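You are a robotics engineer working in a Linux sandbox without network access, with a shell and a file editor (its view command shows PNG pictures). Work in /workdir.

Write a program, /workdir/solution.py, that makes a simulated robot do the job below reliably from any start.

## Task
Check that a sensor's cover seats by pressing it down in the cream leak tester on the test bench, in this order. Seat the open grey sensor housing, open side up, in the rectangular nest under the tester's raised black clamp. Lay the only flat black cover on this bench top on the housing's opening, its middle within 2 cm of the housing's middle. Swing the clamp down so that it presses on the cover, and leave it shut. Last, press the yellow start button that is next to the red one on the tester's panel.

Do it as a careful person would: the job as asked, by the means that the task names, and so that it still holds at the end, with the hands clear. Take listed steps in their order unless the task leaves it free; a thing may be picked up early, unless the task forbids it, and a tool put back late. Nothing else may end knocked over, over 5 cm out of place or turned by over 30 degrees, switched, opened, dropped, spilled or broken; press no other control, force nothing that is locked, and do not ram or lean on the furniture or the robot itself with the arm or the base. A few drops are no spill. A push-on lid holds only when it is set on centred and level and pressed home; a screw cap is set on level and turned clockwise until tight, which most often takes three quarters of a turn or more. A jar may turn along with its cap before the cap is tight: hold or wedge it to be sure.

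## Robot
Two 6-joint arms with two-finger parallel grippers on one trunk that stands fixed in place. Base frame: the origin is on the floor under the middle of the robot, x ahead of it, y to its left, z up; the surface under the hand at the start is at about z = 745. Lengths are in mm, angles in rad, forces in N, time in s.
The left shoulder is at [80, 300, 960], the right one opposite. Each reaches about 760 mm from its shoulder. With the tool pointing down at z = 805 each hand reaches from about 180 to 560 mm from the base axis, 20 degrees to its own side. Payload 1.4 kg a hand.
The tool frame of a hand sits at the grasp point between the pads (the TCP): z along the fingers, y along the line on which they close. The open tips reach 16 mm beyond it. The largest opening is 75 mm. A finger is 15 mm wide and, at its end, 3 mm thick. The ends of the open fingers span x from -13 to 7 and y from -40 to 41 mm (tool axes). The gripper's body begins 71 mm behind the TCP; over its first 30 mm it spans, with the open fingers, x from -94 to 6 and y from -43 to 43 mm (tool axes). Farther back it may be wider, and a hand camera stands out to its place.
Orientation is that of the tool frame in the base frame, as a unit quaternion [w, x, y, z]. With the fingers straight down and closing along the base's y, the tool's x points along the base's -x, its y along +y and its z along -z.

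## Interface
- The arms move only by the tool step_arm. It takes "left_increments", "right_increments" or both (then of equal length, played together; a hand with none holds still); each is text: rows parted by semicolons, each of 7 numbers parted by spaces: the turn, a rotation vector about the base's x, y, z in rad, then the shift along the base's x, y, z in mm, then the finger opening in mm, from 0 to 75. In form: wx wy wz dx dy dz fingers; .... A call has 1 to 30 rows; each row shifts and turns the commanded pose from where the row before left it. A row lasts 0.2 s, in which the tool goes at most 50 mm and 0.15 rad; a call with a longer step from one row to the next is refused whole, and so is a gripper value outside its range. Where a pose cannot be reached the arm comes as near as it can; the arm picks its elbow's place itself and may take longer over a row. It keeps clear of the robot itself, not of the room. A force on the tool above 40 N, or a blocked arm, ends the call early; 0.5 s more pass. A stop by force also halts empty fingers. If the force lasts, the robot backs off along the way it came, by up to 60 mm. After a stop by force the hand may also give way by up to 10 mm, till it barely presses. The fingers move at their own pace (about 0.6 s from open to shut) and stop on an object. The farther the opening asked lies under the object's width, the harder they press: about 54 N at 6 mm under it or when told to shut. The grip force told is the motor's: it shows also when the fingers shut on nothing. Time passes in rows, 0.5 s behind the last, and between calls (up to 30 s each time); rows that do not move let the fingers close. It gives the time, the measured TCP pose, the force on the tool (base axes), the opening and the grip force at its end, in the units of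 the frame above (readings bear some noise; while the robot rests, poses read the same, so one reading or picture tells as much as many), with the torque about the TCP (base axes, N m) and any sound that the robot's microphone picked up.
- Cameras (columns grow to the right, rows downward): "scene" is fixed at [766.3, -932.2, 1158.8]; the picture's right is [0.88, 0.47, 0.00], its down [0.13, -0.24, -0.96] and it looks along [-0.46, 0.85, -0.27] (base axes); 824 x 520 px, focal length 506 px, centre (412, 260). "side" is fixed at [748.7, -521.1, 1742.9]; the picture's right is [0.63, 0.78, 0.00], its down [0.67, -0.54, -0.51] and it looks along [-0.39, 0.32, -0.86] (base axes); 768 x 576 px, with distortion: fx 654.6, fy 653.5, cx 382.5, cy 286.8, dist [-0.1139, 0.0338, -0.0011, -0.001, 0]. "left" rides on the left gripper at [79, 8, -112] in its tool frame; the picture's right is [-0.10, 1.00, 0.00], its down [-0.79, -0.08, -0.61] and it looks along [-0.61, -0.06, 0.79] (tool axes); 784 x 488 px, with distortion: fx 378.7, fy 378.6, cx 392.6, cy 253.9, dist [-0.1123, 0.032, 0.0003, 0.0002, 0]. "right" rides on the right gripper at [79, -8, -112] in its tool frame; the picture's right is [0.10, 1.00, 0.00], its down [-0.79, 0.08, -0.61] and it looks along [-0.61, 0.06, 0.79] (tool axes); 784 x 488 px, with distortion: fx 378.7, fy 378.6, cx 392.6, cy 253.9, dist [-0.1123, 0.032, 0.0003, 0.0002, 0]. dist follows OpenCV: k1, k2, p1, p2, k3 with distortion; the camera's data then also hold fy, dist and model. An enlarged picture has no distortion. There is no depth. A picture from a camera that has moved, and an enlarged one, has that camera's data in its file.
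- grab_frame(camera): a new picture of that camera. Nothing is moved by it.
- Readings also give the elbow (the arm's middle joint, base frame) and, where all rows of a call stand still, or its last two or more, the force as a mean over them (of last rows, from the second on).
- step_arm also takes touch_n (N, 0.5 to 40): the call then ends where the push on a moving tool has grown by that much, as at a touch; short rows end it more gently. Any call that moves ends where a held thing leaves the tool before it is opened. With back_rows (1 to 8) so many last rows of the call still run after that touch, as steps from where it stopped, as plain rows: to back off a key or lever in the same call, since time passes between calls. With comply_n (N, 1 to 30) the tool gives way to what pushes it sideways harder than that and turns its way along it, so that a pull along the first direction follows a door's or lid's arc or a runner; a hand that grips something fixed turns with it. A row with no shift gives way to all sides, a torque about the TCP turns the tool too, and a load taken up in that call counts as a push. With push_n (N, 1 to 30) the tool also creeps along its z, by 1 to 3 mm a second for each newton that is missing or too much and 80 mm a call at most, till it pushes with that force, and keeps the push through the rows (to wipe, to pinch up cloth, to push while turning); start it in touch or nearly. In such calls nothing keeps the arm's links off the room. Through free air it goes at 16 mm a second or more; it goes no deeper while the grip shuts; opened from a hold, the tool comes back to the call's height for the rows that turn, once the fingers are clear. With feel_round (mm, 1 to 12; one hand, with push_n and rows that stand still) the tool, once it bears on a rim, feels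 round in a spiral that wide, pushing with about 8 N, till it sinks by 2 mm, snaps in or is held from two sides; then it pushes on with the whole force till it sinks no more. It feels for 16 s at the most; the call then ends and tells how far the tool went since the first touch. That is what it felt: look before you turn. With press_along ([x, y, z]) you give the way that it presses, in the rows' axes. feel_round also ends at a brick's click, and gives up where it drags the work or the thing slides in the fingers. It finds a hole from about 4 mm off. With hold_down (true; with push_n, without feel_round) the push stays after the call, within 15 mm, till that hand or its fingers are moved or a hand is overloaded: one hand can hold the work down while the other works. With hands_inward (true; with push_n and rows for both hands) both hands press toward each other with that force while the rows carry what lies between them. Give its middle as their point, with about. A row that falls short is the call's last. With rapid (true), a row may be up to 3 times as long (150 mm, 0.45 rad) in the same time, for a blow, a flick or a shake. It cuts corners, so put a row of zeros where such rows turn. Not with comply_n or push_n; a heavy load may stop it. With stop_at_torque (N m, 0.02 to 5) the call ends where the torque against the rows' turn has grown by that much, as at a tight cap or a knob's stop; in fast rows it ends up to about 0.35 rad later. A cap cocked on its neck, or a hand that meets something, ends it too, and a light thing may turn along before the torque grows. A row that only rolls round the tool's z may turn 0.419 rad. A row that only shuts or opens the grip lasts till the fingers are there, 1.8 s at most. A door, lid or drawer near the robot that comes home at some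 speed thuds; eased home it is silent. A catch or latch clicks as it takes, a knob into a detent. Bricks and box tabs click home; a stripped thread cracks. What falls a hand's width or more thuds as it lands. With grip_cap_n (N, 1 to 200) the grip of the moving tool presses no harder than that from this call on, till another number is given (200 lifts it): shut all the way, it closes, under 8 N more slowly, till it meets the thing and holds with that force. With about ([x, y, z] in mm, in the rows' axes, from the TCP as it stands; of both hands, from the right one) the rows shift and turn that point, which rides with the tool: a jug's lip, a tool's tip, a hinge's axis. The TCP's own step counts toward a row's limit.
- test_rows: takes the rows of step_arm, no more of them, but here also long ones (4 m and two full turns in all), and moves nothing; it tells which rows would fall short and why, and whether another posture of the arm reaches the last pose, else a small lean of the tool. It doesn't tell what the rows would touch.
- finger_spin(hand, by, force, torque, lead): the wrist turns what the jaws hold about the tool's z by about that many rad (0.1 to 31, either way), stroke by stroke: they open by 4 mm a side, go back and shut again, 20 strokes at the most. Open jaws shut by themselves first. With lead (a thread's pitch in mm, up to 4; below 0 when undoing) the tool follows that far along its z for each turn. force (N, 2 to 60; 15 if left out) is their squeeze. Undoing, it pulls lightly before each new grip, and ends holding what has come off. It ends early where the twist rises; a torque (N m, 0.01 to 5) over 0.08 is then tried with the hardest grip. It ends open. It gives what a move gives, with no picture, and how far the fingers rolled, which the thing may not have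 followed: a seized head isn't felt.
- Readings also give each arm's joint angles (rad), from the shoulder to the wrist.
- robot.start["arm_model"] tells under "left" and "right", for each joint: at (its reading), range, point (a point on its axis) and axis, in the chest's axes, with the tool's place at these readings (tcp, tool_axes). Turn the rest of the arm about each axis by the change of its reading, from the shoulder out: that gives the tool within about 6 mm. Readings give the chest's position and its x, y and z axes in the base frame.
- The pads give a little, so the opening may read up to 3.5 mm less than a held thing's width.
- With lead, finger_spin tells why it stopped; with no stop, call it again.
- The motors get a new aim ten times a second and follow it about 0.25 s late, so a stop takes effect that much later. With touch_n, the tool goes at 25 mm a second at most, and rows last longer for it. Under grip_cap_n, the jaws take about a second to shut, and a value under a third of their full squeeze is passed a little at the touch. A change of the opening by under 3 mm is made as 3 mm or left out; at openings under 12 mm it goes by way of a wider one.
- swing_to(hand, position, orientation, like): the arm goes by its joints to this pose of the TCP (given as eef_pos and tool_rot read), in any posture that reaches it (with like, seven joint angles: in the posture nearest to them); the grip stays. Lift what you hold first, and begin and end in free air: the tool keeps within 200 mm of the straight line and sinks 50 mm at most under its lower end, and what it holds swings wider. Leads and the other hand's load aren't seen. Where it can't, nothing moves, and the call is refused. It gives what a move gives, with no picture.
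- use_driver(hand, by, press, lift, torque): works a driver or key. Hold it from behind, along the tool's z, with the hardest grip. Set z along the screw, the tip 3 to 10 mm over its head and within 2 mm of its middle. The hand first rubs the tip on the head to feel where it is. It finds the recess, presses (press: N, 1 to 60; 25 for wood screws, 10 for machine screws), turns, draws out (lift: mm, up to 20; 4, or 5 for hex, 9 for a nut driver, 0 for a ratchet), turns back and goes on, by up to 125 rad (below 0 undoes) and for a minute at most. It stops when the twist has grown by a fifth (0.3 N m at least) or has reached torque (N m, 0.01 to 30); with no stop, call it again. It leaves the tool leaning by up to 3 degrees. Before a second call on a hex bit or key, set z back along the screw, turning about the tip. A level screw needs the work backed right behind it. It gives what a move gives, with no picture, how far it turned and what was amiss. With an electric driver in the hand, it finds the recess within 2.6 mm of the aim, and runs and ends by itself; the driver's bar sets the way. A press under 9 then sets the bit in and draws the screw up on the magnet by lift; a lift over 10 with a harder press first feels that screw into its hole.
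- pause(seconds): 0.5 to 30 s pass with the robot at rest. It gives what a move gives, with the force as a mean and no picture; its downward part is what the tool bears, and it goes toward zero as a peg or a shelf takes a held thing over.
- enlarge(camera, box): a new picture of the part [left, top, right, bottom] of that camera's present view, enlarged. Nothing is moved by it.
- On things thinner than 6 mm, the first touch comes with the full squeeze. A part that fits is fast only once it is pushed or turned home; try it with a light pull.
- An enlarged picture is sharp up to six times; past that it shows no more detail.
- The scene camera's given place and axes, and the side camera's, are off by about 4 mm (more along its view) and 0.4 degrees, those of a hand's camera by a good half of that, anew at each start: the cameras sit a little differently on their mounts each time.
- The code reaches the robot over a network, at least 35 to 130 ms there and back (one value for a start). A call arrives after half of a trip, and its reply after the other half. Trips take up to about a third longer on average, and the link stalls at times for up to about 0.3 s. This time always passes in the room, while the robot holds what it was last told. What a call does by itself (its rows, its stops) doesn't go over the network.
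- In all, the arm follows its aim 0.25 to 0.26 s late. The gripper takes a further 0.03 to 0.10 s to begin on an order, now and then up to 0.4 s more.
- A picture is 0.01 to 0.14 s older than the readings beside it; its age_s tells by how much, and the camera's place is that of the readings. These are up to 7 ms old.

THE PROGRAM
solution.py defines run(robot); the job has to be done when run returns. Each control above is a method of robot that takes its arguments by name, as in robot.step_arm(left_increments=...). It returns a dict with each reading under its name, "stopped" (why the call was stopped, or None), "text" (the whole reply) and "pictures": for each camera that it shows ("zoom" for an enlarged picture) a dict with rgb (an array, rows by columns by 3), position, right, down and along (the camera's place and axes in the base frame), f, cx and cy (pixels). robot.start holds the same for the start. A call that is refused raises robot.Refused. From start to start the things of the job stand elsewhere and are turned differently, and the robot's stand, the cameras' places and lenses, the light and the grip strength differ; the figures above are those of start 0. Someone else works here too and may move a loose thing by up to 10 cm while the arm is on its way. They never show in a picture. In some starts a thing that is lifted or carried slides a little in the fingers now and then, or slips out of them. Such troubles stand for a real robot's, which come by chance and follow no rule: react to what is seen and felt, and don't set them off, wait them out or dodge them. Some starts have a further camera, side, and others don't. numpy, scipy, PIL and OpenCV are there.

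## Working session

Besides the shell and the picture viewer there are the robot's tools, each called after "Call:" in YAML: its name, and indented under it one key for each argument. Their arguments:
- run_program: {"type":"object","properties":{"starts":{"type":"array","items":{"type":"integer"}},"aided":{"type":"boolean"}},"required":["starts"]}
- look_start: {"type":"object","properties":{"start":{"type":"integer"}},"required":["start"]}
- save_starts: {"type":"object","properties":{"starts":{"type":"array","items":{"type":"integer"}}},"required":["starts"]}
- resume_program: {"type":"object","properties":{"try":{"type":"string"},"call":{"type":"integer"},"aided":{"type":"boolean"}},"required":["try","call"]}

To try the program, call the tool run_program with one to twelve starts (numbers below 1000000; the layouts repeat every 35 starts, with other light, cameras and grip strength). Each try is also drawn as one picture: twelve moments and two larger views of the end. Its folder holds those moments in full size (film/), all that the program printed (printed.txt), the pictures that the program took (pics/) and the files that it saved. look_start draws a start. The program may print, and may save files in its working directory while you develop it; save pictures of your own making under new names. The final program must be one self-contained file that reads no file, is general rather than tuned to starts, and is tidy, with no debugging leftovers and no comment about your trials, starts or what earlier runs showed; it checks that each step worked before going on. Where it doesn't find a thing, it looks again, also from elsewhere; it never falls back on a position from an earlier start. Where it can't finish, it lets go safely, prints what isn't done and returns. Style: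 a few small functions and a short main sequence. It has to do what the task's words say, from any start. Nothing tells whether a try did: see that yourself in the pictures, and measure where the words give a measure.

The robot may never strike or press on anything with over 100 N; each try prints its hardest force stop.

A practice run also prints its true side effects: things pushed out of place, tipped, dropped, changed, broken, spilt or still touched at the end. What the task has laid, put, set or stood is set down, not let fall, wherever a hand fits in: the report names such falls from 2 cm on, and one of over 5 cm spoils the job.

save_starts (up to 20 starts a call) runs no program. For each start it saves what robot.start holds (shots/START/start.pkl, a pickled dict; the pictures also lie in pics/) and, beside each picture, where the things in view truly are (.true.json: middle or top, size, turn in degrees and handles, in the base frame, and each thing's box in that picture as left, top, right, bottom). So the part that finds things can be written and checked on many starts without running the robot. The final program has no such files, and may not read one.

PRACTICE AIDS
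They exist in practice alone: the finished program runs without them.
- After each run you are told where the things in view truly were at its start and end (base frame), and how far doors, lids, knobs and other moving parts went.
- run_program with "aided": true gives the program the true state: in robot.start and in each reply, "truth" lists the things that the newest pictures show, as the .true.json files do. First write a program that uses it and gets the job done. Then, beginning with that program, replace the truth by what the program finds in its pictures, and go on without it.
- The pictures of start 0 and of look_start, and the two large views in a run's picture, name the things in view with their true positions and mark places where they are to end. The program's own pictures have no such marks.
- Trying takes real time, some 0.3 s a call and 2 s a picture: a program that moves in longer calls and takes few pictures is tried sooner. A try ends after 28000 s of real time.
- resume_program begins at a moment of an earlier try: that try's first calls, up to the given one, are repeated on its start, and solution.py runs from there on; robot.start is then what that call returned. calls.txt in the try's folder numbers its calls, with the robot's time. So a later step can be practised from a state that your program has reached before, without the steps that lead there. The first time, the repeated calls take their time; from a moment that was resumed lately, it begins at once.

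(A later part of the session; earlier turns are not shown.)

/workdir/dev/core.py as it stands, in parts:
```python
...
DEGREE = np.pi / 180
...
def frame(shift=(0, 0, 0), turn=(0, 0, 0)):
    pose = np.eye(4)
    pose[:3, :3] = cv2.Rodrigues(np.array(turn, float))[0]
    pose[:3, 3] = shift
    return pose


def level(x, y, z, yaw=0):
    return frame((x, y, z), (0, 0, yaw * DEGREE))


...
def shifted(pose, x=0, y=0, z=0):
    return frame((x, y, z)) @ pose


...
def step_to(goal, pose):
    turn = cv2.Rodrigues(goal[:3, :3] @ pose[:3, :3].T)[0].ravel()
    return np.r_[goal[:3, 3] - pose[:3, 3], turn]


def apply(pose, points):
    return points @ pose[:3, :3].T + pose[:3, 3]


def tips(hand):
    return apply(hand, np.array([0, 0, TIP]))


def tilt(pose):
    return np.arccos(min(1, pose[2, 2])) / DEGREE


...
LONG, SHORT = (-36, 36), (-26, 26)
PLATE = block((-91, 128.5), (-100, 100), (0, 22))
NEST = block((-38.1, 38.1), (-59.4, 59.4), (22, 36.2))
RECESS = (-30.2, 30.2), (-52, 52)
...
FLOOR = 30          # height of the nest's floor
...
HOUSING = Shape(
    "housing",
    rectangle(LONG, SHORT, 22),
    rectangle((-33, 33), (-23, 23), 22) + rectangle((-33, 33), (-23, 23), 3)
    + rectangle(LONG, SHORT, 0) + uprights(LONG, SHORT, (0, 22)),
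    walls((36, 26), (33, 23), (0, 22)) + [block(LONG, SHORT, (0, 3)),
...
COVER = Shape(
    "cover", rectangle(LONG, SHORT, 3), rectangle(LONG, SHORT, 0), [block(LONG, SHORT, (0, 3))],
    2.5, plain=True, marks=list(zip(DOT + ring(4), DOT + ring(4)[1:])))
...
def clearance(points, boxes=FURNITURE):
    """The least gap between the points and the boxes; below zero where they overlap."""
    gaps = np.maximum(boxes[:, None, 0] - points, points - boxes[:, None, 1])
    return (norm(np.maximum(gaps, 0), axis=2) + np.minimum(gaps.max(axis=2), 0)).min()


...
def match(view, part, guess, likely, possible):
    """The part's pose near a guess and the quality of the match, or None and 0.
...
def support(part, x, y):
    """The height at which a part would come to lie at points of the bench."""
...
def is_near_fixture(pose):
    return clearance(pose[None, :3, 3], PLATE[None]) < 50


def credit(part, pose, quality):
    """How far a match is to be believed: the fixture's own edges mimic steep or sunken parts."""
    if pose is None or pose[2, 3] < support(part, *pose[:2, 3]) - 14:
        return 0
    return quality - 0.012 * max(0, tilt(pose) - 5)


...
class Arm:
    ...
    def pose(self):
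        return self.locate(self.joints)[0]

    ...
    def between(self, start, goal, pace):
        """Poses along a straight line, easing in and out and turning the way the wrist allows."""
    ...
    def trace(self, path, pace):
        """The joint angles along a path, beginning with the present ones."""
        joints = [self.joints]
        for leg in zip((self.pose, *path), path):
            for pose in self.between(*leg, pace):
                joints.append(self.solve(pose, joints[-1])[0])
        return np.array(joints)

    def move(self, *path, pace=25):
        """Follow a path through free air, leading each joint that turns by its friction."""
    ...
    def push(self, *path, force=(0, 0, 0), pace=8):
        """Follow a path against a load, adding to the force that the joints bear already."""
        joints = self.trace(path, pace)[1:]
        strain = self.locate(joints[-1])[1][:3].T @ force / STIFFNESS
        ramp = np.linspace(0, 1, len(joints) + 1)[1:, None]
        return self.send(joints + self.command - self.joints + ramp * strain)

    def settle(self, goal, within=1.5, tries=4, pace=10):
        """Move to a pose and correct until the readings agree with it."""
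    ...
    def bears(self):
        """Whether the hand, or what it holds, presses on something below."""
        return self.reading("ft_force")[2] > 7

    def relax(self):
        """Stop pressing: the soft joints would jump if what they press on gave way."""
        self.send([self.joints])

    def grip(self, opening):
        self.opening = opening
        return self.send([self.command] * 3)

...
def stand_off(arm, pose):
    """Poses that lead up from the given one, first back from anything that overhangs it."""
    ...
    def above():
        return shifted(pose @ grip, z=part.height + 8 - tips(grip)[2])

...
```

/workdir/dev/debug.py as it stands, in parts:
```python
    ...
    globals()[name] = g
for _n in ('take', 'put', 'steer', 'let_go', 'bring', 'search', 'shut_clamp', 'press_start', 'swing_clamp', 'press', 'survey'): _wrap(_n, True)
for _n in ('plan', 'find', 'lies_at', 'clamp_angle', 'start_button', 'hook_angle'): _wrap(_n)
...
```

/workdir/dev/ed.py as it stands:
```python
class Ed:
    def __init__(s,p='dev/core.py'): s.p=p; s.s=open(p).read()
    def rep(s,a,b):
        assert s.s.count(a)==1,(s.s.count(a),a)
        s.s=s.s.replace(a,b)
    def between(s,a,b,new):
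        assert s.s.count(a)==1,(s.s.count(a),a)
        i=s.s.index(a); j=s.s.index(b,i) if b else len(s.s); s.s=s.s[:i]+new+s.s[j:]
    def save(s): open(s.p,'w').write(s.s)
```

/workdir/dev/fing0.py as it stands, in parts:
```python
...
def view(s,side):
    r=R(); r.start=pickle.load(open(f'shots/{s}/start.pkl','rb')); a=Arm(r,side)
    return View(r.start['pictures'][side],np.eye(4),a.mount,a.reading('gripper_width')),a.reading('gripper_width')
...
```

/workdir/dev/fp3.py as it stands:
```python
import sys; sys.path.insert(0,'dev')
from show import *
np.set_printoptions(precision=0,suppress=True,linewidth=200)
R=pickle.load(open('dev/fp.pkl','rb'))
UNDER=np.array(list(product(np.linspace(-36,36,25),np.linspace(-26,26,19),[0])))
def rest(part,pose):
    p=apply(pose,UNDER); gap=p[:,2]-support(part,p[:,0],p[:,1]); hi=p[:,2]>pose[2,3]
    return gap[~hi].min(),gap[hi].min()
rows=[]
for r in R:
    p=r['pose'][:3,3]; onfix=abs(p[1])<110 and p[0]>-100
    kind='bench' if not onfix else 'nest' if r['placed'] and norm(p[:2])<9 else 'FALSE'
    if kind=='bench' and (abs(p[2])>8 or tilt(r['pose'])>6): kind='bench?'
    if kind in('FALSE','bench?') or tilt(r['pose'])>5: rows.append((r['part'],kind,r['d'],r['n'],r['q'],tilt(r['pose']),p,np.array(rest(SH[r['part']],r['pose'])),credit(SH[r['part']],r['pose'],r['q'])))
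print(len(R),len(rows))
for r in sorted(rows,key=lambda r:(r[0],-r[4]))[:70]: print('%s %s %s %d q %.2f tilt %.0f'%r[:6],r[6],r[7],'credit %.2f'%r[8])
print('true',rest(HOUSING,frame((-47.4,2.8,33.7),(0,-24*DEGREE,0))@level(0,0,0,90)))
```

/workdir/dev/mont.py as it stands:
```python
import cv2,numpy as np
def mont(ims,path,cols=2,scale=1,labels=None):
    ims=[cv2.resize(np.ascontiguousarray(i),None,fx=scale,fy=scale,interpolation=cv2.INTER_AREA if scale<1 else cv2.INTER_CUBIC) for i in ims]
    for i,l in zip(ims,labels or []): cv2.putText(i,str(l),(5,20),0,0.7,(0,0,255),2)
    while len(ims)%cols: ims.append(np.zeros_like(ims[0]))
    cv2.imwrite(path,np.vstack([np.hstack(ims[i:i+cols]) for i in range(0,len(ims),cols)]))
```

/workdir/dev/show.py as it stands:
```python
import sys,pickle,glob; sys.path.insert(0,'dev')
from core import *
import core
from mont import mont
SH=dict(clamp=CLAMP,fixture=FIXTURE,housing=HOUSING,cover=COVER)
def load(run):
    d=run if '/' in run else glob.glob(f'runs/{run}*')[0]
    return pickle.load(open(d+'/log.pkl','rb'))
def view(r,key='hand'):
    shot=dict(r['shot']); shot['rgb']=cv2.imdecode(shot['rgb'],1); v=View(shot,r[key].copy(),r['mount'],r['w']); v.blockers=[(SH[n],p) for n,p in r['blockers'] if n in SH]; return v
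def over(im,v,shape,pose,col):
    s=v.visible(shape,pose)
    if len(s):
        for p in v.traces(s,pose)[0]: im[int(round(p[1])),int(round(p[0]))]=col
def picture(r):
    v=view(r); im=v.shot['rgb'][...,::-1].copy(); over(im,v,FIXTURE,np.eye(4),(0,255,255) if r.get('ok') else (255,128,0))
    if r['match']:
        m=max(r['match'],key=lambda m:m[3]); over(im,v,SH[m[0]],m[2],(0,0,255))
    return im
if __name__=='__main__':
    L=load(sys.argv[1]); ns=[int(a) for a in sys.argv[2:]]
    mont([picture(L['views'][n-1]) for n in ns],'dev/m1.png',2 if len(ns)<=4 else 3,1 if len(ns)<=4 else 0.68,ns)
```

```bash
cd /workdir && cat > /tmp/e2.py <<'EOF'
import sys; sys.path.insert(0,'dev')
from ed import Ed
e = Ed()
e.between('def support(part, x, y):','def is_near_fixture(pose):','''def support(part, x, y):
    """The height at which a part would come to lie at points of the bench."""
    def over(extent):
        return (extent[0][0] < x) & (x < extent[0][1]) & (extent[1][0] < y) & (y < extent[1][1])

    heights = [FLOOR + HOUSING.height * (part is COVER), NEST[1, 2], PLATE[1, 2]]
    return np.select([over(RECESS), over(NEST.T), over(PLATE.T)], heights, 0)


def unrest(part, pose):
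    """By how much the lower or the higher half of a part misses what it should rest on."""
    underside = np.array(list(product(np.linspace(*LONG, 25), np.linspace(*SHORT, 19), [0])))
    x, y, z = apply(pose, underside).T
    halves = np.array_split((z - support(part, x, y))[np.argsort(z)], 2)
    return max(abs(gaps.min()) for gaps in halves)


''')
e.rep('''    return quality - 0.012 * max(0, tilt(pose) - 5)
''','''    return quality - 0.012 * max(0, tilt(pose) - 5) * min(1, unrest(part, pose) / 8)
''')
e.rep('''def take(arm, part, pose, grip, blockers):
''','''def finger_room(part, pose):
    """The gap between the furniture and the space that the fingers need beside a part."""
    space = product((-14, 0, 14), (-40, -32, 32, 40), [9 if part.plain else 17])
    return clearance(apply(pose, np.array(list(space))))


def drag(arm, part, pose, grip):
    """Slide a part away from the furniture, with the shut fingertips on its middle."""
    way = np.r_[pose[:2, 1], 0]
    way = max(way, -way, key=lambda way: finger_room(part, shifted(pose, *10 * way)))
    hand = shifted(pose @ grip, *(0 if part.plain else 10) * way, )
    hand = shifted(hand, z=3 - tips(grip)[2])
    arm.grip(0)
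    arm.move(stand_off(arm, shifted(hand, z=30))[0], shifted(hand, z=30), pace=20)
    arm.settle(shifted(hand, z=25), 2)
    arm.settle(shifted(hand, z=-4 if part.plain else 5), 2, 3, pace=8)
    for _ in range(5):
        ahead = 22 - way @ (tips(arm.pose) - tips(hand))
        if ahead < 3 or not arm.push(shifted(arm.pose, *ahead * way), pace=4):
            break
    arm.relax()
    arm.settle(shifted(arm.pose, z=25), 3)


def take(arm, part, pose, grip, blockers):
''')
e.rep('''    hand = shifted(pose @ grip, *(0 if part.plain else 10) * way, )
    hand = shifted(hand, z=3 - tips(grip)[2])
''','''    x, y, _ = way * (0 if part.plain else 12)
    hand = shifted(pose @ grip, x, y, 3 - tips(grip)[2])
''')
e.rep('''    if pose is None:
        return False
    arm.move(stand_off(arm, above())[0], above(), pace=20)
''','''    if pose is None:
        return False
    if finger_room(part, pose) < 0:
        drag(arm, part, pose, grip)
        return False
    arm.move(stand_off(arm, above())[0], above(), pace=20)
''')
e.rep('''        strictness = 1 if not sink else 0.5 if arm.bears() else 1.5
        if norm(step_to(pose @ grip, view.hand)[:3] * (0.7, 0.7, strictness)) < within:
            break
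''','''        miss = step_to(pose @ grip, view.hand)[:3]
        strictness = 1 if not sink else 0.5 if arm.bears() else 1.5
        if norm(miss * (0.7, 0.7, strictness)) < within:
            break
        if arm.bears() and miss[2] < -10:       # a finger stands on something
            return False
''')
e.save()
EOF
python3 /tmp/e2.py && sed -i "s/for _n in ('take', 'put',/for _n in ('drag', 'take', 'put',/" dev/debug.py && python3 dev/fp3.py | awk '$NF>0.62' | grep -v "^cover FALSE"; python3 - <<'EOF'
import sys; sys.path.insert(0,'/workdir/dev')
from core import *
p=frame((-47.4,2.8,33.7),(0,-24*DEGREE,0))@level(0,0,0,90)
print(unrest(HOUSING,p),credit(HOUSING,p,0.85),finger_room(HOUSING,p))
for part,p in ((HOUSING,level(-124.6,34,1.5,93)),(HOUSING,level(-124.6,34,6,93)),(COVER,level(-110,-125,0,-43)),(HOUSING,level(0,0,28,90)),(HOUSING,level(-70,0,21,90)),(COVER,level(0,0,50,90)),(COVER,level(-83,0,24,90)),(COVER,level(-30,-152,0,-133)),(HOUSING,level(-127,7,3,90))):
    print(part.name,p[:3,3],finger_room(part,p))
EOF
python3 - <<'EOF'
# finger room of every part position seen at a start or after a move, in earlier runs
import sys,re,glob; sys.path.insert(0,'/workdir/dev')
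from core import *
out=[]
for f in sorted(glob.glob('/workdir/runs/0[12]*/trace.txt')):
    if '/024_' in f: continue
    for l in open(f):
        m=re.match(r'>> take (\w+) (\w+) \((\S+) (\S+) (\S+) \| yaw (\S+) tilt',l)
        if m:
            part=HOUSING if m[2]=='housing' else COVER
            out.append((finger_room(part,level(*map(float,m.groups()[2:]))),f.split('/')[3],m.groups()))
print(len(out))
for o in sorted(out)[:12]: print(o)
EOF
```

```text
792 66
cover nest 022_start36 21 q 0.81 tilt 14 [ 1. -1. 54.] [-8.  2.] credit 0.71
cover nest 022_start36 21 q 0.81 tilt 14 [ 1. -1. 54.] [-8.  2.] credit 0.71
housing FALSE 021_start27 3 q 0.90 tilt 27 [149.  40.   0.] [-17. -12.] credit 0.64
housing FALSE 021_start27 3 q 0.89 tilt 27 [158.  24.  -4.] [-24. -11.] credit 0.64
housing FALSE 020_start11 10 q 0.72 tilt 1 [ -0. -16.  33.] [-4.  3.] credit 0.72
housing bench? 022_start32 2 q 0.70 tilt 1 [-90. 210. -11.] [-11. -11.] credit 0.70
housing FALSE 020_start11 10 q 0.69 tilt 1 [ -0. -16.  33.] [-4.  3.] credit 0.69
true (np.float64(1.124847280029197), np.float64(2.2000678755425795))
2.2000678755425795 0.7872980655470364 10.960807056892207
housing [-124.6   34.     1.5] -3.5000000000000036
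housing [-124.6   34.     6. ] 0.9999999999999964
cover [-110. -125.    0.] -4.2541480647668095
housing [ 0.  0. 28.] 8.799999999999997
housing [-70.   0.  21.] 1.7999999999999972
cover [ 0.  0. 50.] 22.799999999999997
cover [-83.   0.  24.] 4.899999999999999
cover [ -30. -152.    0.] 14.48111377483167
housing [-127.    7.    3.] -2.0
194
(np.float64(-10.892735656122767), '014_start3', ('right', 'cover', '86.4', '60.5', '24.2', '14.0'))
(np.float64(-4.300000000000001), '021_start28', ('right', 'housing', '-85.7', '133.8', '0.7', '29.1'))
(np.float64(-4.060596553027835), '011_start12', ('right', 'housing', '-123.0', '112.0', '-6.0', '77.6'))
(np.float64(-0.8176229116269269), '022_start34', ('right', 'cover', '-132.5', '-64.3', '-0.6', '106.2'))
(np.float64(-0.5073270429268604), '021_start24', ('right', 'housing', '-130.8', '67.5', '-0.1', '88.7'))
(np.float64(0.1703790999663255), '014_start2', ('right', 'cover', '101.7', '84.3', '16.3', '-2.3'))
(np.float64(1.6999999999999957), '014_start2', ('right', 'cover', '21.1', '37.9', '28.9', '89.2'))
(np.float64(1.703899039627828), '022_start32', ('right', 'cover', '-88.4', '-141.7', '-1.8', '-0.8'))
(np.float64(1.7049347007335598), '023_start32', ('right', 'cover', '-88.5', '-141.7', '-1.5', '-0.9'))
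(np.float64(6.299999999999997), '011_start12', ('right', 'housing', '-6.5', '7.0', '25.5', '93.7'))
(np.float64(10.284865415550456), '015_start5', ('left', 'housing', '-36.8', '332.9', '-2.3', '97.7'))
(np.float64(14.199999999999996), '020_start17', ('right', 'housing', '-3.7', '2.7', '33.4', '90.2'))
```

```bash
cd /workdir && python3 - <<'EOF'
import sys; sys.path.insert(0,'dev')
from ed import Ed
e=Ed()
e.rep('[9 if part.plain else 17]','[9 if part.plain else 16]')
e.rep('if finger_room(part, pose) < 0:','if finger_room(part, pose) < -1:')
e.save()
EOF
cat dev/core.py dev/debug.py dev/inject.py > solution.py && python3 -c "import solution"
```

```text
(no output)
```

Call:
run_program:
  starts: [45,47,49]

```text
start 45: the program ran to its end; ended at 315 s after 179 calls; force stops 0; side effects: none; picture: runs/025_start45/film.png
truly, at the start (base frame, mm): sensor housing middle [323.0, 42.0, 756.0], turned -43.0 degrees; leak tester nest top [490.0, -150.0, 775.0], turned -90.0 degrees; cover middle [342.0, -381.0, 746.0], turned -167.0 degrees; leak tester clamp middle [563.0, -150.0, 900.0], turned to 85.0 degrees (shut 0.0, open 85.0); leak tester start button middle [673.0, -185.0, 995.0], slid to -0.0 (shut 0.0, open 5.0); pin press power switch middle [408.0, 315.0, 787.0], turned to 0.0 degrees (shut 0.0, open 90.0); pin press right start button middle [465.0, 300.0, 822.0], slid to -0.0 (shut 0.0, open 5.0); pin press ram middle [544.0, 395.0, 989.0], slid to -0.0 (shut 0.0, open 68.0); pin press left start button middle [465.0, 520.0, 822.0], slid to -0.0 (shut 0.0, open 5.0); leak tester power switch middle [668.0, -345.0, 990.0], turned to 90.0 degrees (shut 0.0, open 90.0); connector pin row middle [560.0, 191.0, 774.0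], slid to 0.0 (shut 0.0, open 6.0); connector middle [560.0, 191.0, 759.0], turned -88.0 degrees; connector pin row middle [616.0, 190.0, 774.0], slid to 0.0 (shut 0.0, open 6.0); connector middle [616.0, 190.0, 759.0], turned -88.0 degrees; parts bin middle [615.0, 191.0, 795.0], turned -90.0 degrees; relay middle [566.0, 82.0, 765.0], turned -92.0 degrees
truly, at the end (base frame, mm): sensor housing middle [491.0, -151.0, 786.0], turned 90.0 degrees; leak tester nest top [490.0, -150.0, 775.0], turned -90.0 degrees; cover middle [490.0, -151.0, 798.0], turned 90.0 degrees; leak tester clamp middle [501.0, -150.0, 821.0], turned to 0.5 degrees (shut 0.0, open 85.0); leak tester start button middle [673.0, -185.0, 995.0], slid to -0.0 (shut 0.0, open 5.0); pin press power switch middle [408.0, 315.0, 787.0], turned to 0.0 degrees (shut 0.0, open 90.0); pin press right start button middle [465.0, 300.0, 822.0], slid to -0.0 (shut 0.0, open 5.0); leak tester power switch middle [668.0, -345.0, 990.0], turned to 90.0 degrees (shut 0.0, open 90.0); pin press ram middle [544.0, 395.0, 989.0], slid to -0.0 (shut 0.0, open 68.0); pin press left start button middle [465.0, 520.0, 822.0], slid to -0.0 (shut 0.0, open 5.0); parts bin middle [655.0, 59.0, 936.0], turned -90.0 degrees; connector pin row middle [560.0, 191.0, 774.0], slid to 0.0 (shut 0.0, open 6.0); connector middle [560.0, 191.0, 759.0], turned -88.0 degrees; parts bin middle [615.0, 59.0, 795.0], turned -90.0 degrees; connector pin row middle [616.0, 190.0, 774.0], slid to 0.0 (shut 0.0, open 6.0); connector middle [616.0, 190.0, 759.0], turned -88.0 degrees
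truly, parts that move: leak tester clamp turns from 0 (shut) to 85 (open) degrees: 85 at the start, 0.5 to 85 on the way, 0.5 at the end; leak tester start button slides from 0 (shut) to 5 (open) mm: -0 at the start, -0 to 5 on the way, -0 at the end; pin press power switch turns from 0 (shut) to 90 (open) degrees: 0 at the start, 0 to 0 on the way, 0 at the end; pin press right start button slides from 0 (shut) to 5 (open) mm: -0 at the start, -0 to -0 on the way, -0 at the end; pin press ram slides from 0 (shut) to 68 (open) mm: -0 at the start, -0 to -0 on the way, -0 at the end; pin press left start button slides from 0 (shut) to 5 (open) mm: -0 at the start, -0 to -0 on the way, -0 at the end; leak tester power switch turns from 0 (shut) to 90 (open) degrees: 90 at the start, 90 to 90 on the way, 90 at the end; connector pin row slides from 0 (shut) to 6 (open) mm: 0 at the start, 0 to 0 on the way, 0 at the end

start 47: the program ran to its end; ended at 466 s after 266 calls; force stops 0; side effects: none; picture: runs/025_start47/film.png
truly, at the start (base frame, mm): sensor housing middle [467.0, 150.0, 756.0], turned 29.0 degrees; leak tester nest top [540.0, -100.0, 775.0], turned -90.0 degrees; cover middle [469.0, -362.0, 746.0], turned -138.0 degrees; leak tester clamp middle [613.0, -100.0, 900.0], turned to 85.0 degrees (shut 0.0, open 85.0); leak tester start button middle [723.0, -135.0, 995.0], slid to -0.0 (shut 0.0, open 5.0); pin press power switch middle [458.0, 365.0, 787.0], turned to 0.0 degrees (shut 0.0, open 90.0); pin press right start button middle [515.0, 350.0, 822.0], slid to -0.0 (shut 0.0, open 5.0); capacitor middle [636.0, 262.0, 909.0], turned -89.0 degrees; capacitor middle [636.0, 218.0, 909.0], turned -88.0 degrees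; connector pin row middle [617.0, 241.0, 774.0], slid to 0.0 (shut 0.0, open 6.0); pin press ram middle [594.0, 445.0, 989.0], slid to -0.0 (shut 0.0, open 68.0); connector middle [617.0, 241.0, 759.0], turned -88.0 degrees; pin press left start button middle [515.0, 570.0, 822.0], slid to -0.0 (shut 0.0, open 5.0); connector pin row middle [673.0, 240.0, 774.0], slid to 0.0 (shut 0.0, open 6.0); relay middle [623.0, 132.0, 765.0], turned -92.0 degrees; parts bin middle [672.0, 241.0, 795.0], turned -90.0 degrees
truly, at the end (base frame, mm): sensor housing middle [537.0, -102.0, 786.0], turned -91.0 degrees; leak tester nest top [540.0, -100.0, 775.0], turned -90.0 degrees; cover middle [535.0, -101.0, 798.0], turned 89.0 degrees; leak tester clamp middle [551.0, -100.0, 821.0], turned to 0.5 degrees (shut 0.0, open 85.0); leak tester start button middle [723.0, -135.0, 995.0], slid to -0.0 (shut 0.0, open 5.0); pin press power switch middle [458.0, 365.0, 787.0], turned to 0.0 degrees (shut 0.0, open 90.0); pin press right start button middle [515.0, 350.0, 822.0], slid to -0.0 (shut 0.0, open 5.0); leak tester power switch middle [718.0, -295.0, 990.0], turned to 90.0 degrees (shut 0.0, open 90.0); heat sink middle [645.0, 109.0, 900.0], turned -88.0 degrees; pin press ram middle [594.0, 445.0, 989.0], slid to -0.0 (shut 0.0, open 68.0); capacitor middle [636.0, 262.0, 909.0], turned -89.0 degrees; parts bin middle [705.0, 109.0, 936.0], turned -90.0 degrees; heat sink middle [704.0, 108.0, 900.0], turned -90.0 degrees; capacitor middle [636.0, 218.0, 909.0], turned -88.0 degrees; heat sink middle [764.0, 109.0, 900.0], turned -91.0 degrees; relay middle [623.0, 85.0, 765.0], turned -91.0 degrees
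truly, parts that move: leak tester clamp turns from 0 (shut) to 85 (open) degrees: 85 at the start, 0.5 to 85 on the way, 0.5 at the end; leak tester start button slides from 0 (shut) to 5 (open) mm: -0 at the start, -0 to 5 on the way, -0 at the end; pin press power switch turns from 0 (shut) to 90 (open) degrees: 0 at the start, 0 to 0 on the way, 0 at the end; pin press right start button slides from 0 (shut) to 5 (open) mm: -0 at the start, -0 to -0 on the way, -0 at the end; connector pin row slides from 0 (shut) to 6 (open) mm: 0 at the start, 0 to 0 on the way, 0 at the end; pin press ram slides from 0 (shut) to 68 (open) mm: -0 at the start, -0 to -0 on the way, -0 at the end; pin press left start button slides from 0 (shut) to 5 (open) mm: -0 at the start, -0 to -0 on the way, -0 at the end; leak tester power switch turns from 0 (shut) to 90 (open) degrees: 90 at the start, 90 to 90 on the way, 90 at the end

start 49: the program ran to its end; ended at 522 s after 321 calls; force stops 1, the hardest at 40 N; side effects: none; picture: runs/025_start49/film.png
truly, at the start (base frame, mm): sensor housing middle [402.0, 112.0, 756.0], turned -78.0 degrees; leak tester nest top [540.0, -150.0, 775.0], turned -90.0 degrees; cover middle [510.0, -302.0, 746.0], turned -133.0 degrees; leak tester clamp middle [613.0, -150.0, 900.0], turned to 85.0 degrees (shut 0.0, open 85.0); leak tester start button middle [723.0, -185.0, 995.0], slid to -0.0 (shut 0.0, open 5.0); pin press power switch middle [458.0, 315.0, 787.0], turned to 0.0 degrees (shut 0.0, open 90.0); pin press right start button middle [515.0, 300.0, 822.0], slid to -0.0 (shut 0.0, open 5.0); pin press ram middle [594.0, 395.0, 989.0], slid to -0.0 (shut 0.0, open 68.0); pin press left start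 button middle [515.0, 520.0, 822.0], slid to -0.0 (shut 0.0, open 5.0); capacitor middle [636.0, 212.0, 909.0], turned -89.0 degrees; connector pin row middle [667.0, 191.0, 774.0], slid to 0.0 (shut 0.0, open 6.0); parts bin middle [705.0, 191.0, 936.0], turned -90.0 degrees; leak tester power switch middle [718.0, -345.0, 990.0], turned to 90.0 degrees (shut 0.0, open 90.0); heat sink middle [645.0, 59.0, 900.0], turned -88.0 degrees; connector pin row middle [723.0, 190.0, 774.0], slid to 0.0 (shut 0.0, open 6.0); connector middle [723.0, 190.0, 759.0], turned -88.0 degrees
truly, at the end (base frame, mm): sensor housing middle [542.0, -152.0, 786.0], turned 90.0 degrees; leak tester nest top [540.0, -150.0, 775.0], turned -90.0 degrees; cover middle [539.0, -148.0, 798.0], turned -90.0 degrees; leak tester clamp middle [551.0, -150.0, 821.0], turned to 0.5 degrees (shut 0.0, open 85.0); leak tester start button middle [723.0, -185.0, 995.0], slid to -0.0 (shut 0.0, open 5.0); leak tester power switch middle [718.0, -345.0, 990.0], turned to 90.0 degrees (shut 0.0, open 90.0); pin press ram middle [594.0, 395.0, 989.0], slid to -0.0 (shut 0.0, open 68.0); heat sink middle [645.0, 59.0, 900.0], turned -88.0 degrees; parts bin middle [705.0, 59.0, 936.0], turned -90.0 degrees; pin press left start button middle [515.0, 520.0, 822.0], slid to -0.0 (shut 0.0, open 5.0); capacitor middle [636.0, 212.0, 909.0], turned -89.0 degrees; parts bin middle [722.0, 59.0, 795.0], turned -90.0 degrees; parts bin middle [705.0, 191.0, 936.0], turned -90.0 degrees; parts bin middle [722.0, 191.0, 795.0], turned -90.0 degrees; spare scanner middle [589.0, 657.0, 867.0], turned -90.0 degrees
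truly, parts that move: leak tester clamp turns from 0 (shut) to 85 (open) degrees: 85 at the start, 0.5 to 85 on the way, 0.5 at the end; leak tester start button slides from 0 (shut) to 5 (open) mm: -0 at the start, -0 to 4.4 on the way, -0 at the end; pin press power switch turns from 0 (shut) to 90 (open) degrees: 0 at the start, 0 to 0 on the way, 0 at the end; pin press right start button slides from 0 (shut) to 5 (open) mm: -0 at the start, -0 to -0 on the way, -0 at the end; pin press ram slides from 0 (shut) to 68 (open) mm: -0 at the start, -0 to -0 on the way, -0 at the end; pin press left start button slides from 0 (shut) to 5 (open) mm: -0 at the start, -0 to -0 on the way, -0 at the end; connector pin row slides from 0 (shut) to 6 (open) mm: 0 at the start, 0 to 0 on the way, 0 at the end; leak tester power switch turns from 0 (shut) to 90 (open) degrees: 90 at the start, 90 to 90 on the way, 90 at the end
```

```bash
cd /workdir && python3 dev/sm.py 025; for s in 45 47 49; do echo == $s; awk '/>> drag/{f=1} f{print} /<< take/{f=0}' runs/025_start$s/trace.txt | cut -c1-170; done; grep -n '!!' runs/025_start49/trace.txt | cut -c1-200; awk '/>> press_start/{f=1} f' runs/025_start49/trace.txt | cut -c1-200
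```

```text
025_start45 Trh(-169,193,1)4 P1! Trh(-120,34,2)1! Trh(-138,33,3)4 P3 Trc(-148,-234,-1 p0)4 P1! s1 Trc(-121,-80,2 p0)1! Trc(-137,-79,3 p0)4 P5 C B
025_start47 Tlh(-74,251,0)5 P3 Trh(-112,174,-1)4 P1! s1 Trh(-98,155,0)1! Tlh(-70,210,2)5 P3 Trh(-112,178,1)5 P3 Trc(-71,-263,0 p1)5 P1! Trc(-106,-127,-0 p1)1! Trc(-110,-144,1 p1)4 P4 C B
025_start49 Tlh(-139,263,0)4 P3 Trh(-145,172,-1)4 P2! Trh(-75,2,23)4 P5 s1 Trc(-29,-153,-1 p1)4 P1! Trc(-75,-1,25 p1)1! Trc(-107,-2,14 p1)4! Trc(-107,-2,14 p1)4! Trc(-107,-2,14 p1) 197 stopped in row 1 (right hand): the force on the tool passe4! Trc(-107,-2,14 p1)4! Trc(-107,-2,14 p1)4! Trc(-107,-2,14 p1)4F14 P7 C B
== 45
>> drag right housing (-121.7 32.6 5.2 | yaw 92.6 tilt 1.1) (-0.0 0.0 29.0 | yaw -0.0 tilt 0.0)
     move r 2 (-133.3 31.7 54.2 | yaw 92.6 tilt 1.1) err [-0.6 -0.8 -1.5] 0.1 F [ 0. -1.  2.] w 0.0 t 70.0
     move r 1 (-133.3 31.7 49.2 | yaw 92.6 tilt 1.1) err [ 0.5  0.1 -0.5] 0.1 F [ 1. -0.  1.] w 0.0 t 71.2
     move r 1 (-133.3 31.7 29.2 | yaw 92.6 tilt 1.1) err [ 0.9 -0.7  0.7] 0.1 F [-0.  0.  2.] w 0.0 t 72.8
     push [-151.3   31.8   10.7] err [-4.  -0.2  1.8] [ 0.1  0.5 -0.1] F [4. 1. 1.] lag [ 0.2 -0.   0.9  0.  -0.8  0.3] t 75.1
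     push [-154.3   31.6   10.5] err [-1.1  0.1  0.3] [-0.2  0.2  0. ] F [4. 2. 0.] lag [ 0.3  0.   0.8  0.4 -0.8  0.4] t 76.5
     move r 1 (-153.7 29.9 50.9 | yaw 92.5 tilt 0.6) err [1.4 0.5 1.7] 0.4 F [ 0.  0. -2.] w 0.0 t 79.0
<< drag -> None 25.6s
<< take -> False 47.9s
>> drag right cover (-121.2 -79.5 3.6 | yaw -84.9 tilt 1.4) (-0.0 0.0 17.0 | yaw -0.0 tilt 0.0)
     move r 2 (-120.8 -79.6 52.6 | yaw -84.9 tilt 1.4) err [ 0.5  1.  -0.3] 0.4 F [-0.  0.  2.] w 0.0 t 193.5
     move r 1 (-120.8 -79.6 47.6 | yaw -84.9 tilt 1.4) err [-0.3 -0.3  0.7] 0.2 F [-2.  1.  2.] w 0.0 t 194.7
     move r 1 (-120.8 -79.6 18.6 | yaw -84.9 tilt 1.4) err [ 0.   0.4 -4.6] 0.1 F [-1.  0.  5.] w 0.0 t 196.9
     move r 1 (-120.8 -79.6 18.6 | yaw -84.9 tilt 1.4) err [ 0.   0.4 -4.2] 0.2 F [-2. -0.  8.] w 0.0 t 198.1
     push [-122.8  -79.2    6.8] err [-19.2  -2.3   0.1] [-0.6  3.8 -0. ] F [4. 1. 6.] lag [-0.3  1.3  1.7  1.4 -0.  -0.6] t 200.3
     push [-137.4  -79.2    6.9] err [-5.4 -1.7 -0.2] [-0.5  1.2  0.1] F [4. 0. 4.] lag [-0.3  1.2  1.7  2.7  0.4 -0.7] t 202.5
     push [-140.6  -79.     6.4] err [-2.4 -0.6  0.6] [-0.1  0.6 -0. ] F [ 4. -0.  4.] lag [-0.3  1.   1.7  3.4  0.5 -0.8] t 203.9
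     move r 1 (-138.8 -78.6 48.5 | yaw -85.1 tilt 5.2) err [1.6 0.1 0.8] 0.2 F [ 0. -0. -2.] w 0.0 t 206.8
<< drag -> None 25.8s
<< take -> False 39.8s
== 47
>> drag right cover (-105.2 -126.1 1.0 | yaw -28.4 tilt 1.0) (-0.0 0.0 17.0 | yaw -0.0 tilt 0.0)
     move r 2 (-104.9 -126.1 50.0 | yaw -28.4 tilt 1.0) err [ 1.3  1.1 -0.1] 0.4 F [-3. -0.  2.] w 0.0 t 325.7
     move r 1 (-104.9 -126.1 45.0 | yaw -28.4 tilt 1.0) err [ 2.3 -0.3  0.9] 0.6 F [-7. -1.  2.] w 0.0 t 326.9
     move r 1 (-104.9 -126.1 45.0 | yaw -28.4 tilt 1.0) err [-0.9  0.3  0.1] 0.2 F [-2. -1. -1.] w 0.0 t 328.1
     move r 1 (-104.9 -126.1 16.0 | yaw -28.4 tilt 1.0) err [ 2.3  0.4 -3.1] 0.3 F [1. 0. 4.] w 0.0 t 330.0
     move r 1 (-104.9 -126.1 16.0 | yaw -28.4 tilt 1.0) err [ 1.6  0.6 -3. ] 0.4 F [-6. -1.  7.] w 0.0 t 331.2
     move r 1 (-104.9 -126.1 16.0 | yaw -28.4 tilt 1.0) err [ 1.3  0.6 -3. ] 0.3 F [-3. -0.  8.] w 0.0 t 332.4
     push [-106.7 -130.3    2.6] err [ -9.4 -14.    0.4] [-2.5  1.4 -0.1] F [4. 3. 7.] lag [-0.7  1.7  1.1 -1.   2.5 -0.8] t 334.7
     push [-109.7 -141.1    2.2] err [-5.  -4.4  0.4] [-1.3  1.2 -0. ] F [1. 5. 8.] lag [-0.8  1.6  1.1  0.3  3.7 -0.9] t 336.7
     push [-112.5 -147.8    2.8] err [-0.3  0.9 -0.5] [-0.1  0.2  0.2] F [4. 4. 7.] lag [-0.6  1.8  0.9  0.6  3.8 -0.9] t 338.2
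     move r 1 (-112.3 -146.6 45.4 | yaw -28.5 tilt 4.6) err [4.3 0.6 3.9] 0.6 F [ 2.  1. -3.] w 0.0 t 340.6
     move r 1 (-112.3 -146.6 45.4 | yaw -28.5 tilt 4.6) err [-0.8 -0.4 -1.3] 0.2 F [ 1.  0. -3.] w 0.0 t 341.9
<< drag -> None 34.8s
<< take -> False 49.2s
== 49
>> drag right cover (-74.8 -2.6 24.2 | yaw -90.3 tilt 0.8) (0.0 -0.0 17.0 | yaw 180.0 tilt 0.0)
     move r 2 (-74.8 -2.3 73.2 | yaw 89.7 tilt 0.8) err [-0.5 -1.  -0.6] 0.5 F [0. 0. 1.] w 0.0 t 263.1
     move r 1 (-74.8 -2.3 68.2 | yaw 89.7 tilt 0.8) err [-1.8 -0.9 -1.7] 0.2 F [-0. -1.  1.] w 0.0 t 264.3
     move r 1 (-74.8 -2.3 68.2 | yaw 89.7 tilt 0.8) err [1.3 0.6 3.4] 0.3 F [2. 1. 1.] w 0.0 t 265.5
     move r 1 (-74.8 -2.3 68.2 | yaw 89.7 tilt 0.8) err [1.5 0.8 3.3] 0.3 F [ 0. -1.  0.] w 0.0 t 266.7
     move r 1 (-74.8 -2.3 68.2 | yaw 89.7 tilt 0.8) err [1.7 1.  1.6] 0.6 F [-3. -2.  0.] w 0.0 t 267.9
     move r 1 (-74.8 -2.3 39.2 | yaw 89.7 tilt 0.8) err [-0.1  0.1 -3.7] 0.2 F [-1. -1.  4.] w 0.0 t 270.0
     move r 1 (-74.8 -2.3 39.2 | yaw 89.7 tilt 0.8) err [-0.3 -0.4 -3.5] 0.4 F [ 1. -0.  6.] w 0.0 t 271.2
     move r 1 (-74.8 -2.3 39.2 | yaw 89.7 tilt 0.8) err [-1.   0.2 -3.6] 0.5 F [2. 2. 6.] w 0.0 t 272.4
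     push [-76.1  -1.6  27. ] err [-19.5  -0.9  -0.2] [-0.8  4.3 -0.1] F [6. 1. 5.] lag [ 0.6  1.2  1.8  2.  -1.6  1. ] t 274.6
     push [-94.1  -1.4  26.4] err [-2.5 -0.1  0.6] [-0.   0.7 -0.3] F [6. 1. 5.] lag [ 0.6  1.2  1.5  2.9 -1.9  1.3] t 276.8
     move r 1 (-92.5 -3.2 68.4 | yaw 90.1 tilt 5.8) err [ 0.6 -0.2  4.6] 0.5 F [ 1.  1. -2.] w 0.0 t 279.2
     move r 1 (-92.5 -3.2 68.4 | yaw 90.1 tilt 5.8) err [-0.8 -0.8 -2.1] 0.5 F [ 6.  4. -1.] w 0.0 t 280.4
<< drag -> None 33.0s
<< take -> False 50.5s
317:  !! call 197 stopped in row 1 (right hand): the force on the tool passed its limit at 40 N (the readings are from after the stop); the commanded pose is now the measured one []
464:  !! call 303 None ['heard: click']
484:  !! call 317 None ['heard: click']
>> press_start right
     move r 1 (52.0 -35.0 260.6 | yaw -0.0 tilt 88.0) err [ 2.2 -0.4  3.2] 0.3 F [-5. -1.  1.] w 74.6 t 508.5
   start_button v76 -> [178.  -36.5 251.9] 
     move r 1 (117.0 -36.5 251.9 | yaw -0.0 tilt 90.0) err [ 1.1 -0.4  0.7] 0.4 F [-4. -0.  2.] w 0.0 t 510.6
   start_button v77 -> [178.  -35.2 251.2] 
     move r 1 (150.0 -35.2 251.2 | yaw -0.0 tilt 90.0) err [1.1 1.9 0.7] 0.2 F [-6. -1.  0.] w 0.0 t 512.9
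     push [177.9 -35.  250.9] err [ 0.1 -0.2  0.2] [-0.  -0.2 -0. ] F [-3.  0. -0.] lag [-0.2  0.7 -0.8  1.1 -0.4  0.1] t 514.3
>> press right (162.0 -35.2 251.2 | yaw -0.0 tilt 90.0) [1 0 0]
     push [179.4 -34.9 251.8] err [-1.5 -0.2 -0.6] [-0.1  0.1 -0.1] F [-7. -1.  2.] lag [-0.5  0.6 -0.8 -0.1 -0.3  0. ] t 515.5
  !! call 317 None ['heard: click']
     push [180.7 -36.1 252.2] err [-1.4  0.9 -1. ] [-0.1  0.2 -0.2] F [-2.  1. -0.] lag [-0.6  0.5 -0.9 -1.   0.2 -0. ] t 516.7
     push [181.6 -35.9 252.3] err [-0.8  0.7 -1. ] [-0.2  0.4 -0.2] F [-9. -1.  1.] lag [-0.8  0.5 -1.4 -1.5  0.6 -0.1] t 517.9
     push [182.2 -36.7 252. ] err [-0.6  1.6 -0.7] [-0.1  0.4 -0.2] F [-9.  0. -1.] lag [-0.8  0.6 -2.  -1.8  1.2 -0.1] t 519.0
<< press -> None 9.4s
     move r 1 (52.0 -35.2 251.2 | yaw -0.0 tilt 90.0) err [-1.6 -0.8  3. ] 0.3 F [ 5.  0. -2.] w 0.0 t 522.2
<< press_start -> None 25.9s
```

```bash
cd /workdir && awk '/<< drag/{f=1} f' runs/025_start49/trace.txt | sed -e 's/ corr .*//' -e 's/\[\[housing.*//' | cut -c1-160 | head -64; python3 dev/show.py 025_start49 33 35 36 37
```

```text
<< drag -> None 33.0s
<< take -> False 50.5s
>> let_go right cover
     move r 1 (-91.5 -1.6 84.8 | yaw 90.2 tilt 5.9) err [0.8 0.8 5. ] 0.5 F [ 0.  1. -2.] w 0.0 t 282.8
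     move r 1 (-91.5 -1.6 84.8 | yaw 90.2 tilt 5.9) err [-0.8 -0.4 -1.1] 0.2 F [-0. -1. -2.] w 0.0 t 284.0
     move r 2 (-91.5 -1.6 135.9 | yaw 90.2 tilt 5.9) err [-1.1 -0.8 -1.1] 0.3 F [-0. -0. -2.] w 0.0 t 286.8
<< let_go -> None 10.7s
  look v36 right (-90.3 0.3 140.7 | yaw 90.0 tilt 6.2) fix q 0.75
>> search [right, left] cover v36 
    match cover None q 0.00 in tool None
    match cover None q 0.00 in tool None
    match cover None q 0.00 in tool None
    match cover (-106.7 -1.5 14.3 | yaw -90.2 tilt 30.1) q 0.95 in tool [  2.9  30.  123.8]
   find v36 cover -> (-106.7 -1.5 14.3 | yaw -90.2 tilt 30.1) 
<< search -> (-106.7 -1.5 14.3 | yaw -90.2 tilt 30.1) 
   lies_at (-106.7 -1.5 14.3 | yaw -90.2 tilt 30.1) (2.0 -1.2 52.6 | yaw 89.8 tilt 0.6) 7 -> False 
   plan [right, left] cover (-106.7 -1.5 14.3 | yaw -90.2 tilt 30.1) (2.0 -1.2 52.6 | yaw 89.8 tilt 0.6) -> [right, (0.0 -0.0 17.0 | yaw 180.0 tilt 0.0), (2.0 -
>> take right cover (-106.7 -1.5 14.3 | yaw -90.2 tilt 30.1) (0.0 -0.0 17.0 | yaw 180.0 tilt 0.0) 
     move r 1 (-115.3 -1.5 94.0 | yaw 89.8 tilt 30.1) err [ 0.  -1.5  0.9] 0.3 F [3. 2. 0.] w 64.0 t 292.6
  look v37 right (-116.2 -1.2 92.1 | yaw 90.2 tilt 30.3) fix q 0.73
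    match cover (-106.7 -1.9 14.2 | yaw -90.0 tilt 29.7) q 0.97 in tool [ 0.9 31.  72.1]
     move r 2 (-115.1 -1.7 39.0 | yaw 90.0 tilt 29.7) err [-0.2 -1.1  0.7] 0.2 F [-1. -0.  2.] w 64.0 t 295.9
  look v38 right (-113.9 0.4 38.2 | yaw 90.1 tilt 29.6) fix q 0.78
    match cover (-106.4 -1.8 14.0 | yaw -90.0 tilt 30.0) q 0.97 in tool [ 1.9  5.5 24.8]
     move r 1 (-114.9 -1.5 38.7 | yaw 90.0 tilt 30.0) err [0.3 0.9 1.4] 0.3 F [1. 1. 1.] w 64.0 t 297.8
     move r 1 (-114.9 -1.5 24.7 | yaw 90.0 tilt 30.0) err [-0.3  0.9 -8.8] 0.7 F [-6. -2. 10.] w 64.0 t 299.1
  look v39 right (-115.6 -1.1 33.3 | yaw 90.4 tilt 30.6) fix q 0.78
    match cover (-106.1 -1.7 13.3 | yaw -90.0 tilt 29.8) q 0.97 in tool [ 0.2  2.  22.1]
  look v40 right (-115.9 -1.5 30.6 | yaw 90.5 tilt 30.5) fix q 0.84
<< take -> False 24.4s
>> let_go right cover
     move r 1 (-115.5 -1.5 41.1 | yaw 90.6 tilt 30.5) err [1.2 1.  3.8] 0.3 F [ 2.  1. -2.] w 60.1 t 305.2
     move r 1 (-115.5 -1.5 41.1 | yaw 90.6 tilt 30.5) err [2.1 1.7 1.6] 0.8 F [-0.  0. -3.] w 60.1 t 306.4
     move r 1 (-115.5 -1.5 41.1 | yaw 90.6 tilt 30.5) err [ 0.6 -0.6  0.5] 0.4 F [-0. -0. -3.] w 60.1 t 307.6
     move r 2 (-115.5 -1.5 96.1 | yaw 90.6 tilt 30.5) err [0.6 0.4 4.2] 0.5 F [ 0. -2. -4.] w 60.1 t 310.4
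<< let_go -> None 16.2s
  look v41 right (-117.5 -2.2 92.9 | yaw 90.4 tilt 29.8) fix q 0.73
>> search [right, left] cover v41 
<< search -> (-106.7 -1.5 14.3 | yaw -90.2 tilt 30.1) 
   lies_at (-106.7 -1.5 14.3 | yaw -90.2 tilt 30.1) (2.0 -1.2 52.6 | yaw 89.8 tilt 0.6) 7 -> False 
   plan [right, left] cover (-106.7 -1.5 14.3 | yaw -90.2 tilt 30.1) (2.0 -1.2 52.6 | yaw 89.8 tilt 0.6) -> [right, (0.0 -0.0 17.0 | yaw 180.0 tilt 0.0), (2.0 -
>> take right cover (-106.7 -1.5 14.3 | yaw -90.2 tilt 30.1) (0.0 -0.0 17.0 | yaw 180.0 tilt 0.0) 
     move r 1 (-115.3 -1.5 94.0 | yaw 89.8 tilt 30.1) err [-1.2 -2.2 -2.3] 0.3 F [ 2.  1. -2.] w 64.0 t 313.7
  look v42 right (-113.8 1.4 97.2 | yaw 89.9 tilt 30.5) fix q 0.77
    match cover (-107.8 -2.1 14.0 | yaw -90.0 tilt 29.1) q 0.99 in tool [ 4.  37.  74.7]
     move r 2 (-116.0 -2.0 38.9 | yaw 90.0 tilt 29.1) err [0.7 0.  1.7] 0.3 F [-1. -2.  2.] w 64.0 t 317.1
  look v43 right (-115.9 -1.5 36.2 | yaw 89.9 tilt 29.1) fix q 0.80
    match cover (-107.4 -1.9 13.2 | yaw -89.9 tilt 29.0) q 0.96 in tool [ 0.3  3.7 24.2]
     move r 1 (-115.6 -1.7 24.1 | yaw 90.1 tilt 29.0) err [ 1.7 -0.  -8.1] 0.4 F [-6. -3. 10.] w 64.0 t 319.2
  look v44 right (-117.1 -2.2 32.8 | yaw 90.2 tilt 28.9) fix q 0.74
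    match cover (-107.3 -1.8 13.0 | yaw -90.1 tilt 28.8) q 0.96 in tool [-0.7  1.  22.1]
  look v45 right (-117.0 -1.3 30.1 | yaw 90.5 tilt 29.4) fix q 0.85
<< take -> False 20.6s
>> let_go right cover
     move r 1 (-117.5 -0.9 40.8 | yaw 90.6 tilt 29.3) err [2.  1.5 3.8] 0.5 F [ 1.  1. -2.] w 60.3 t 326.2
     move r 1 (-117.5 -0.9 40.8 | yaw 90.6 tilt 29.3) err [1.9 0.9 2.1] 0.8 F [-0. -0. -2.] w 60.3 t 327.4
     move r 1 (-117.5 -0.9 40.8 | yaw 90.6 tilt 29.3) err [ 0.  -0.3 -0.1] 0.4 F [-0. -0. -0.] w 60.3 t 328.6
     move r 2 (-117.5 -0.9 95.8 | yaw 90.6 tilt 29.3) err [1.2 1.2 3.8] 0.3 F [-1. -1. -2.] w 60.3 t 331.4
<< let_go -> None 18.3s
  look v46 right (-119.1 -2.5 93.1 | yaw 90.3 tilt 28.9) fix q 0.74
>> search [right, left] cover v46 
<< search -> (-106.7 -1.5 14.3 | yaw -90.2 tilt 30.1) 
   lies_at (-106.7 -1.5 14.3 | yaw -90.2 tilt 30.1) (2.0 -1.2 52.6 | yaw 89.8 tilt 0.6) 7 -> False 
   plan [right, left] cover (-106.7 -1.5 14.3 | yaw -90.2 tilt 30.1) (2.0 -1.2 52.6 | yaw 89.8 tilt 0.6) -> [right, (0.0 -0.0 17.0 | yaw 180.0 tilt 0.0), (2.0 -
```

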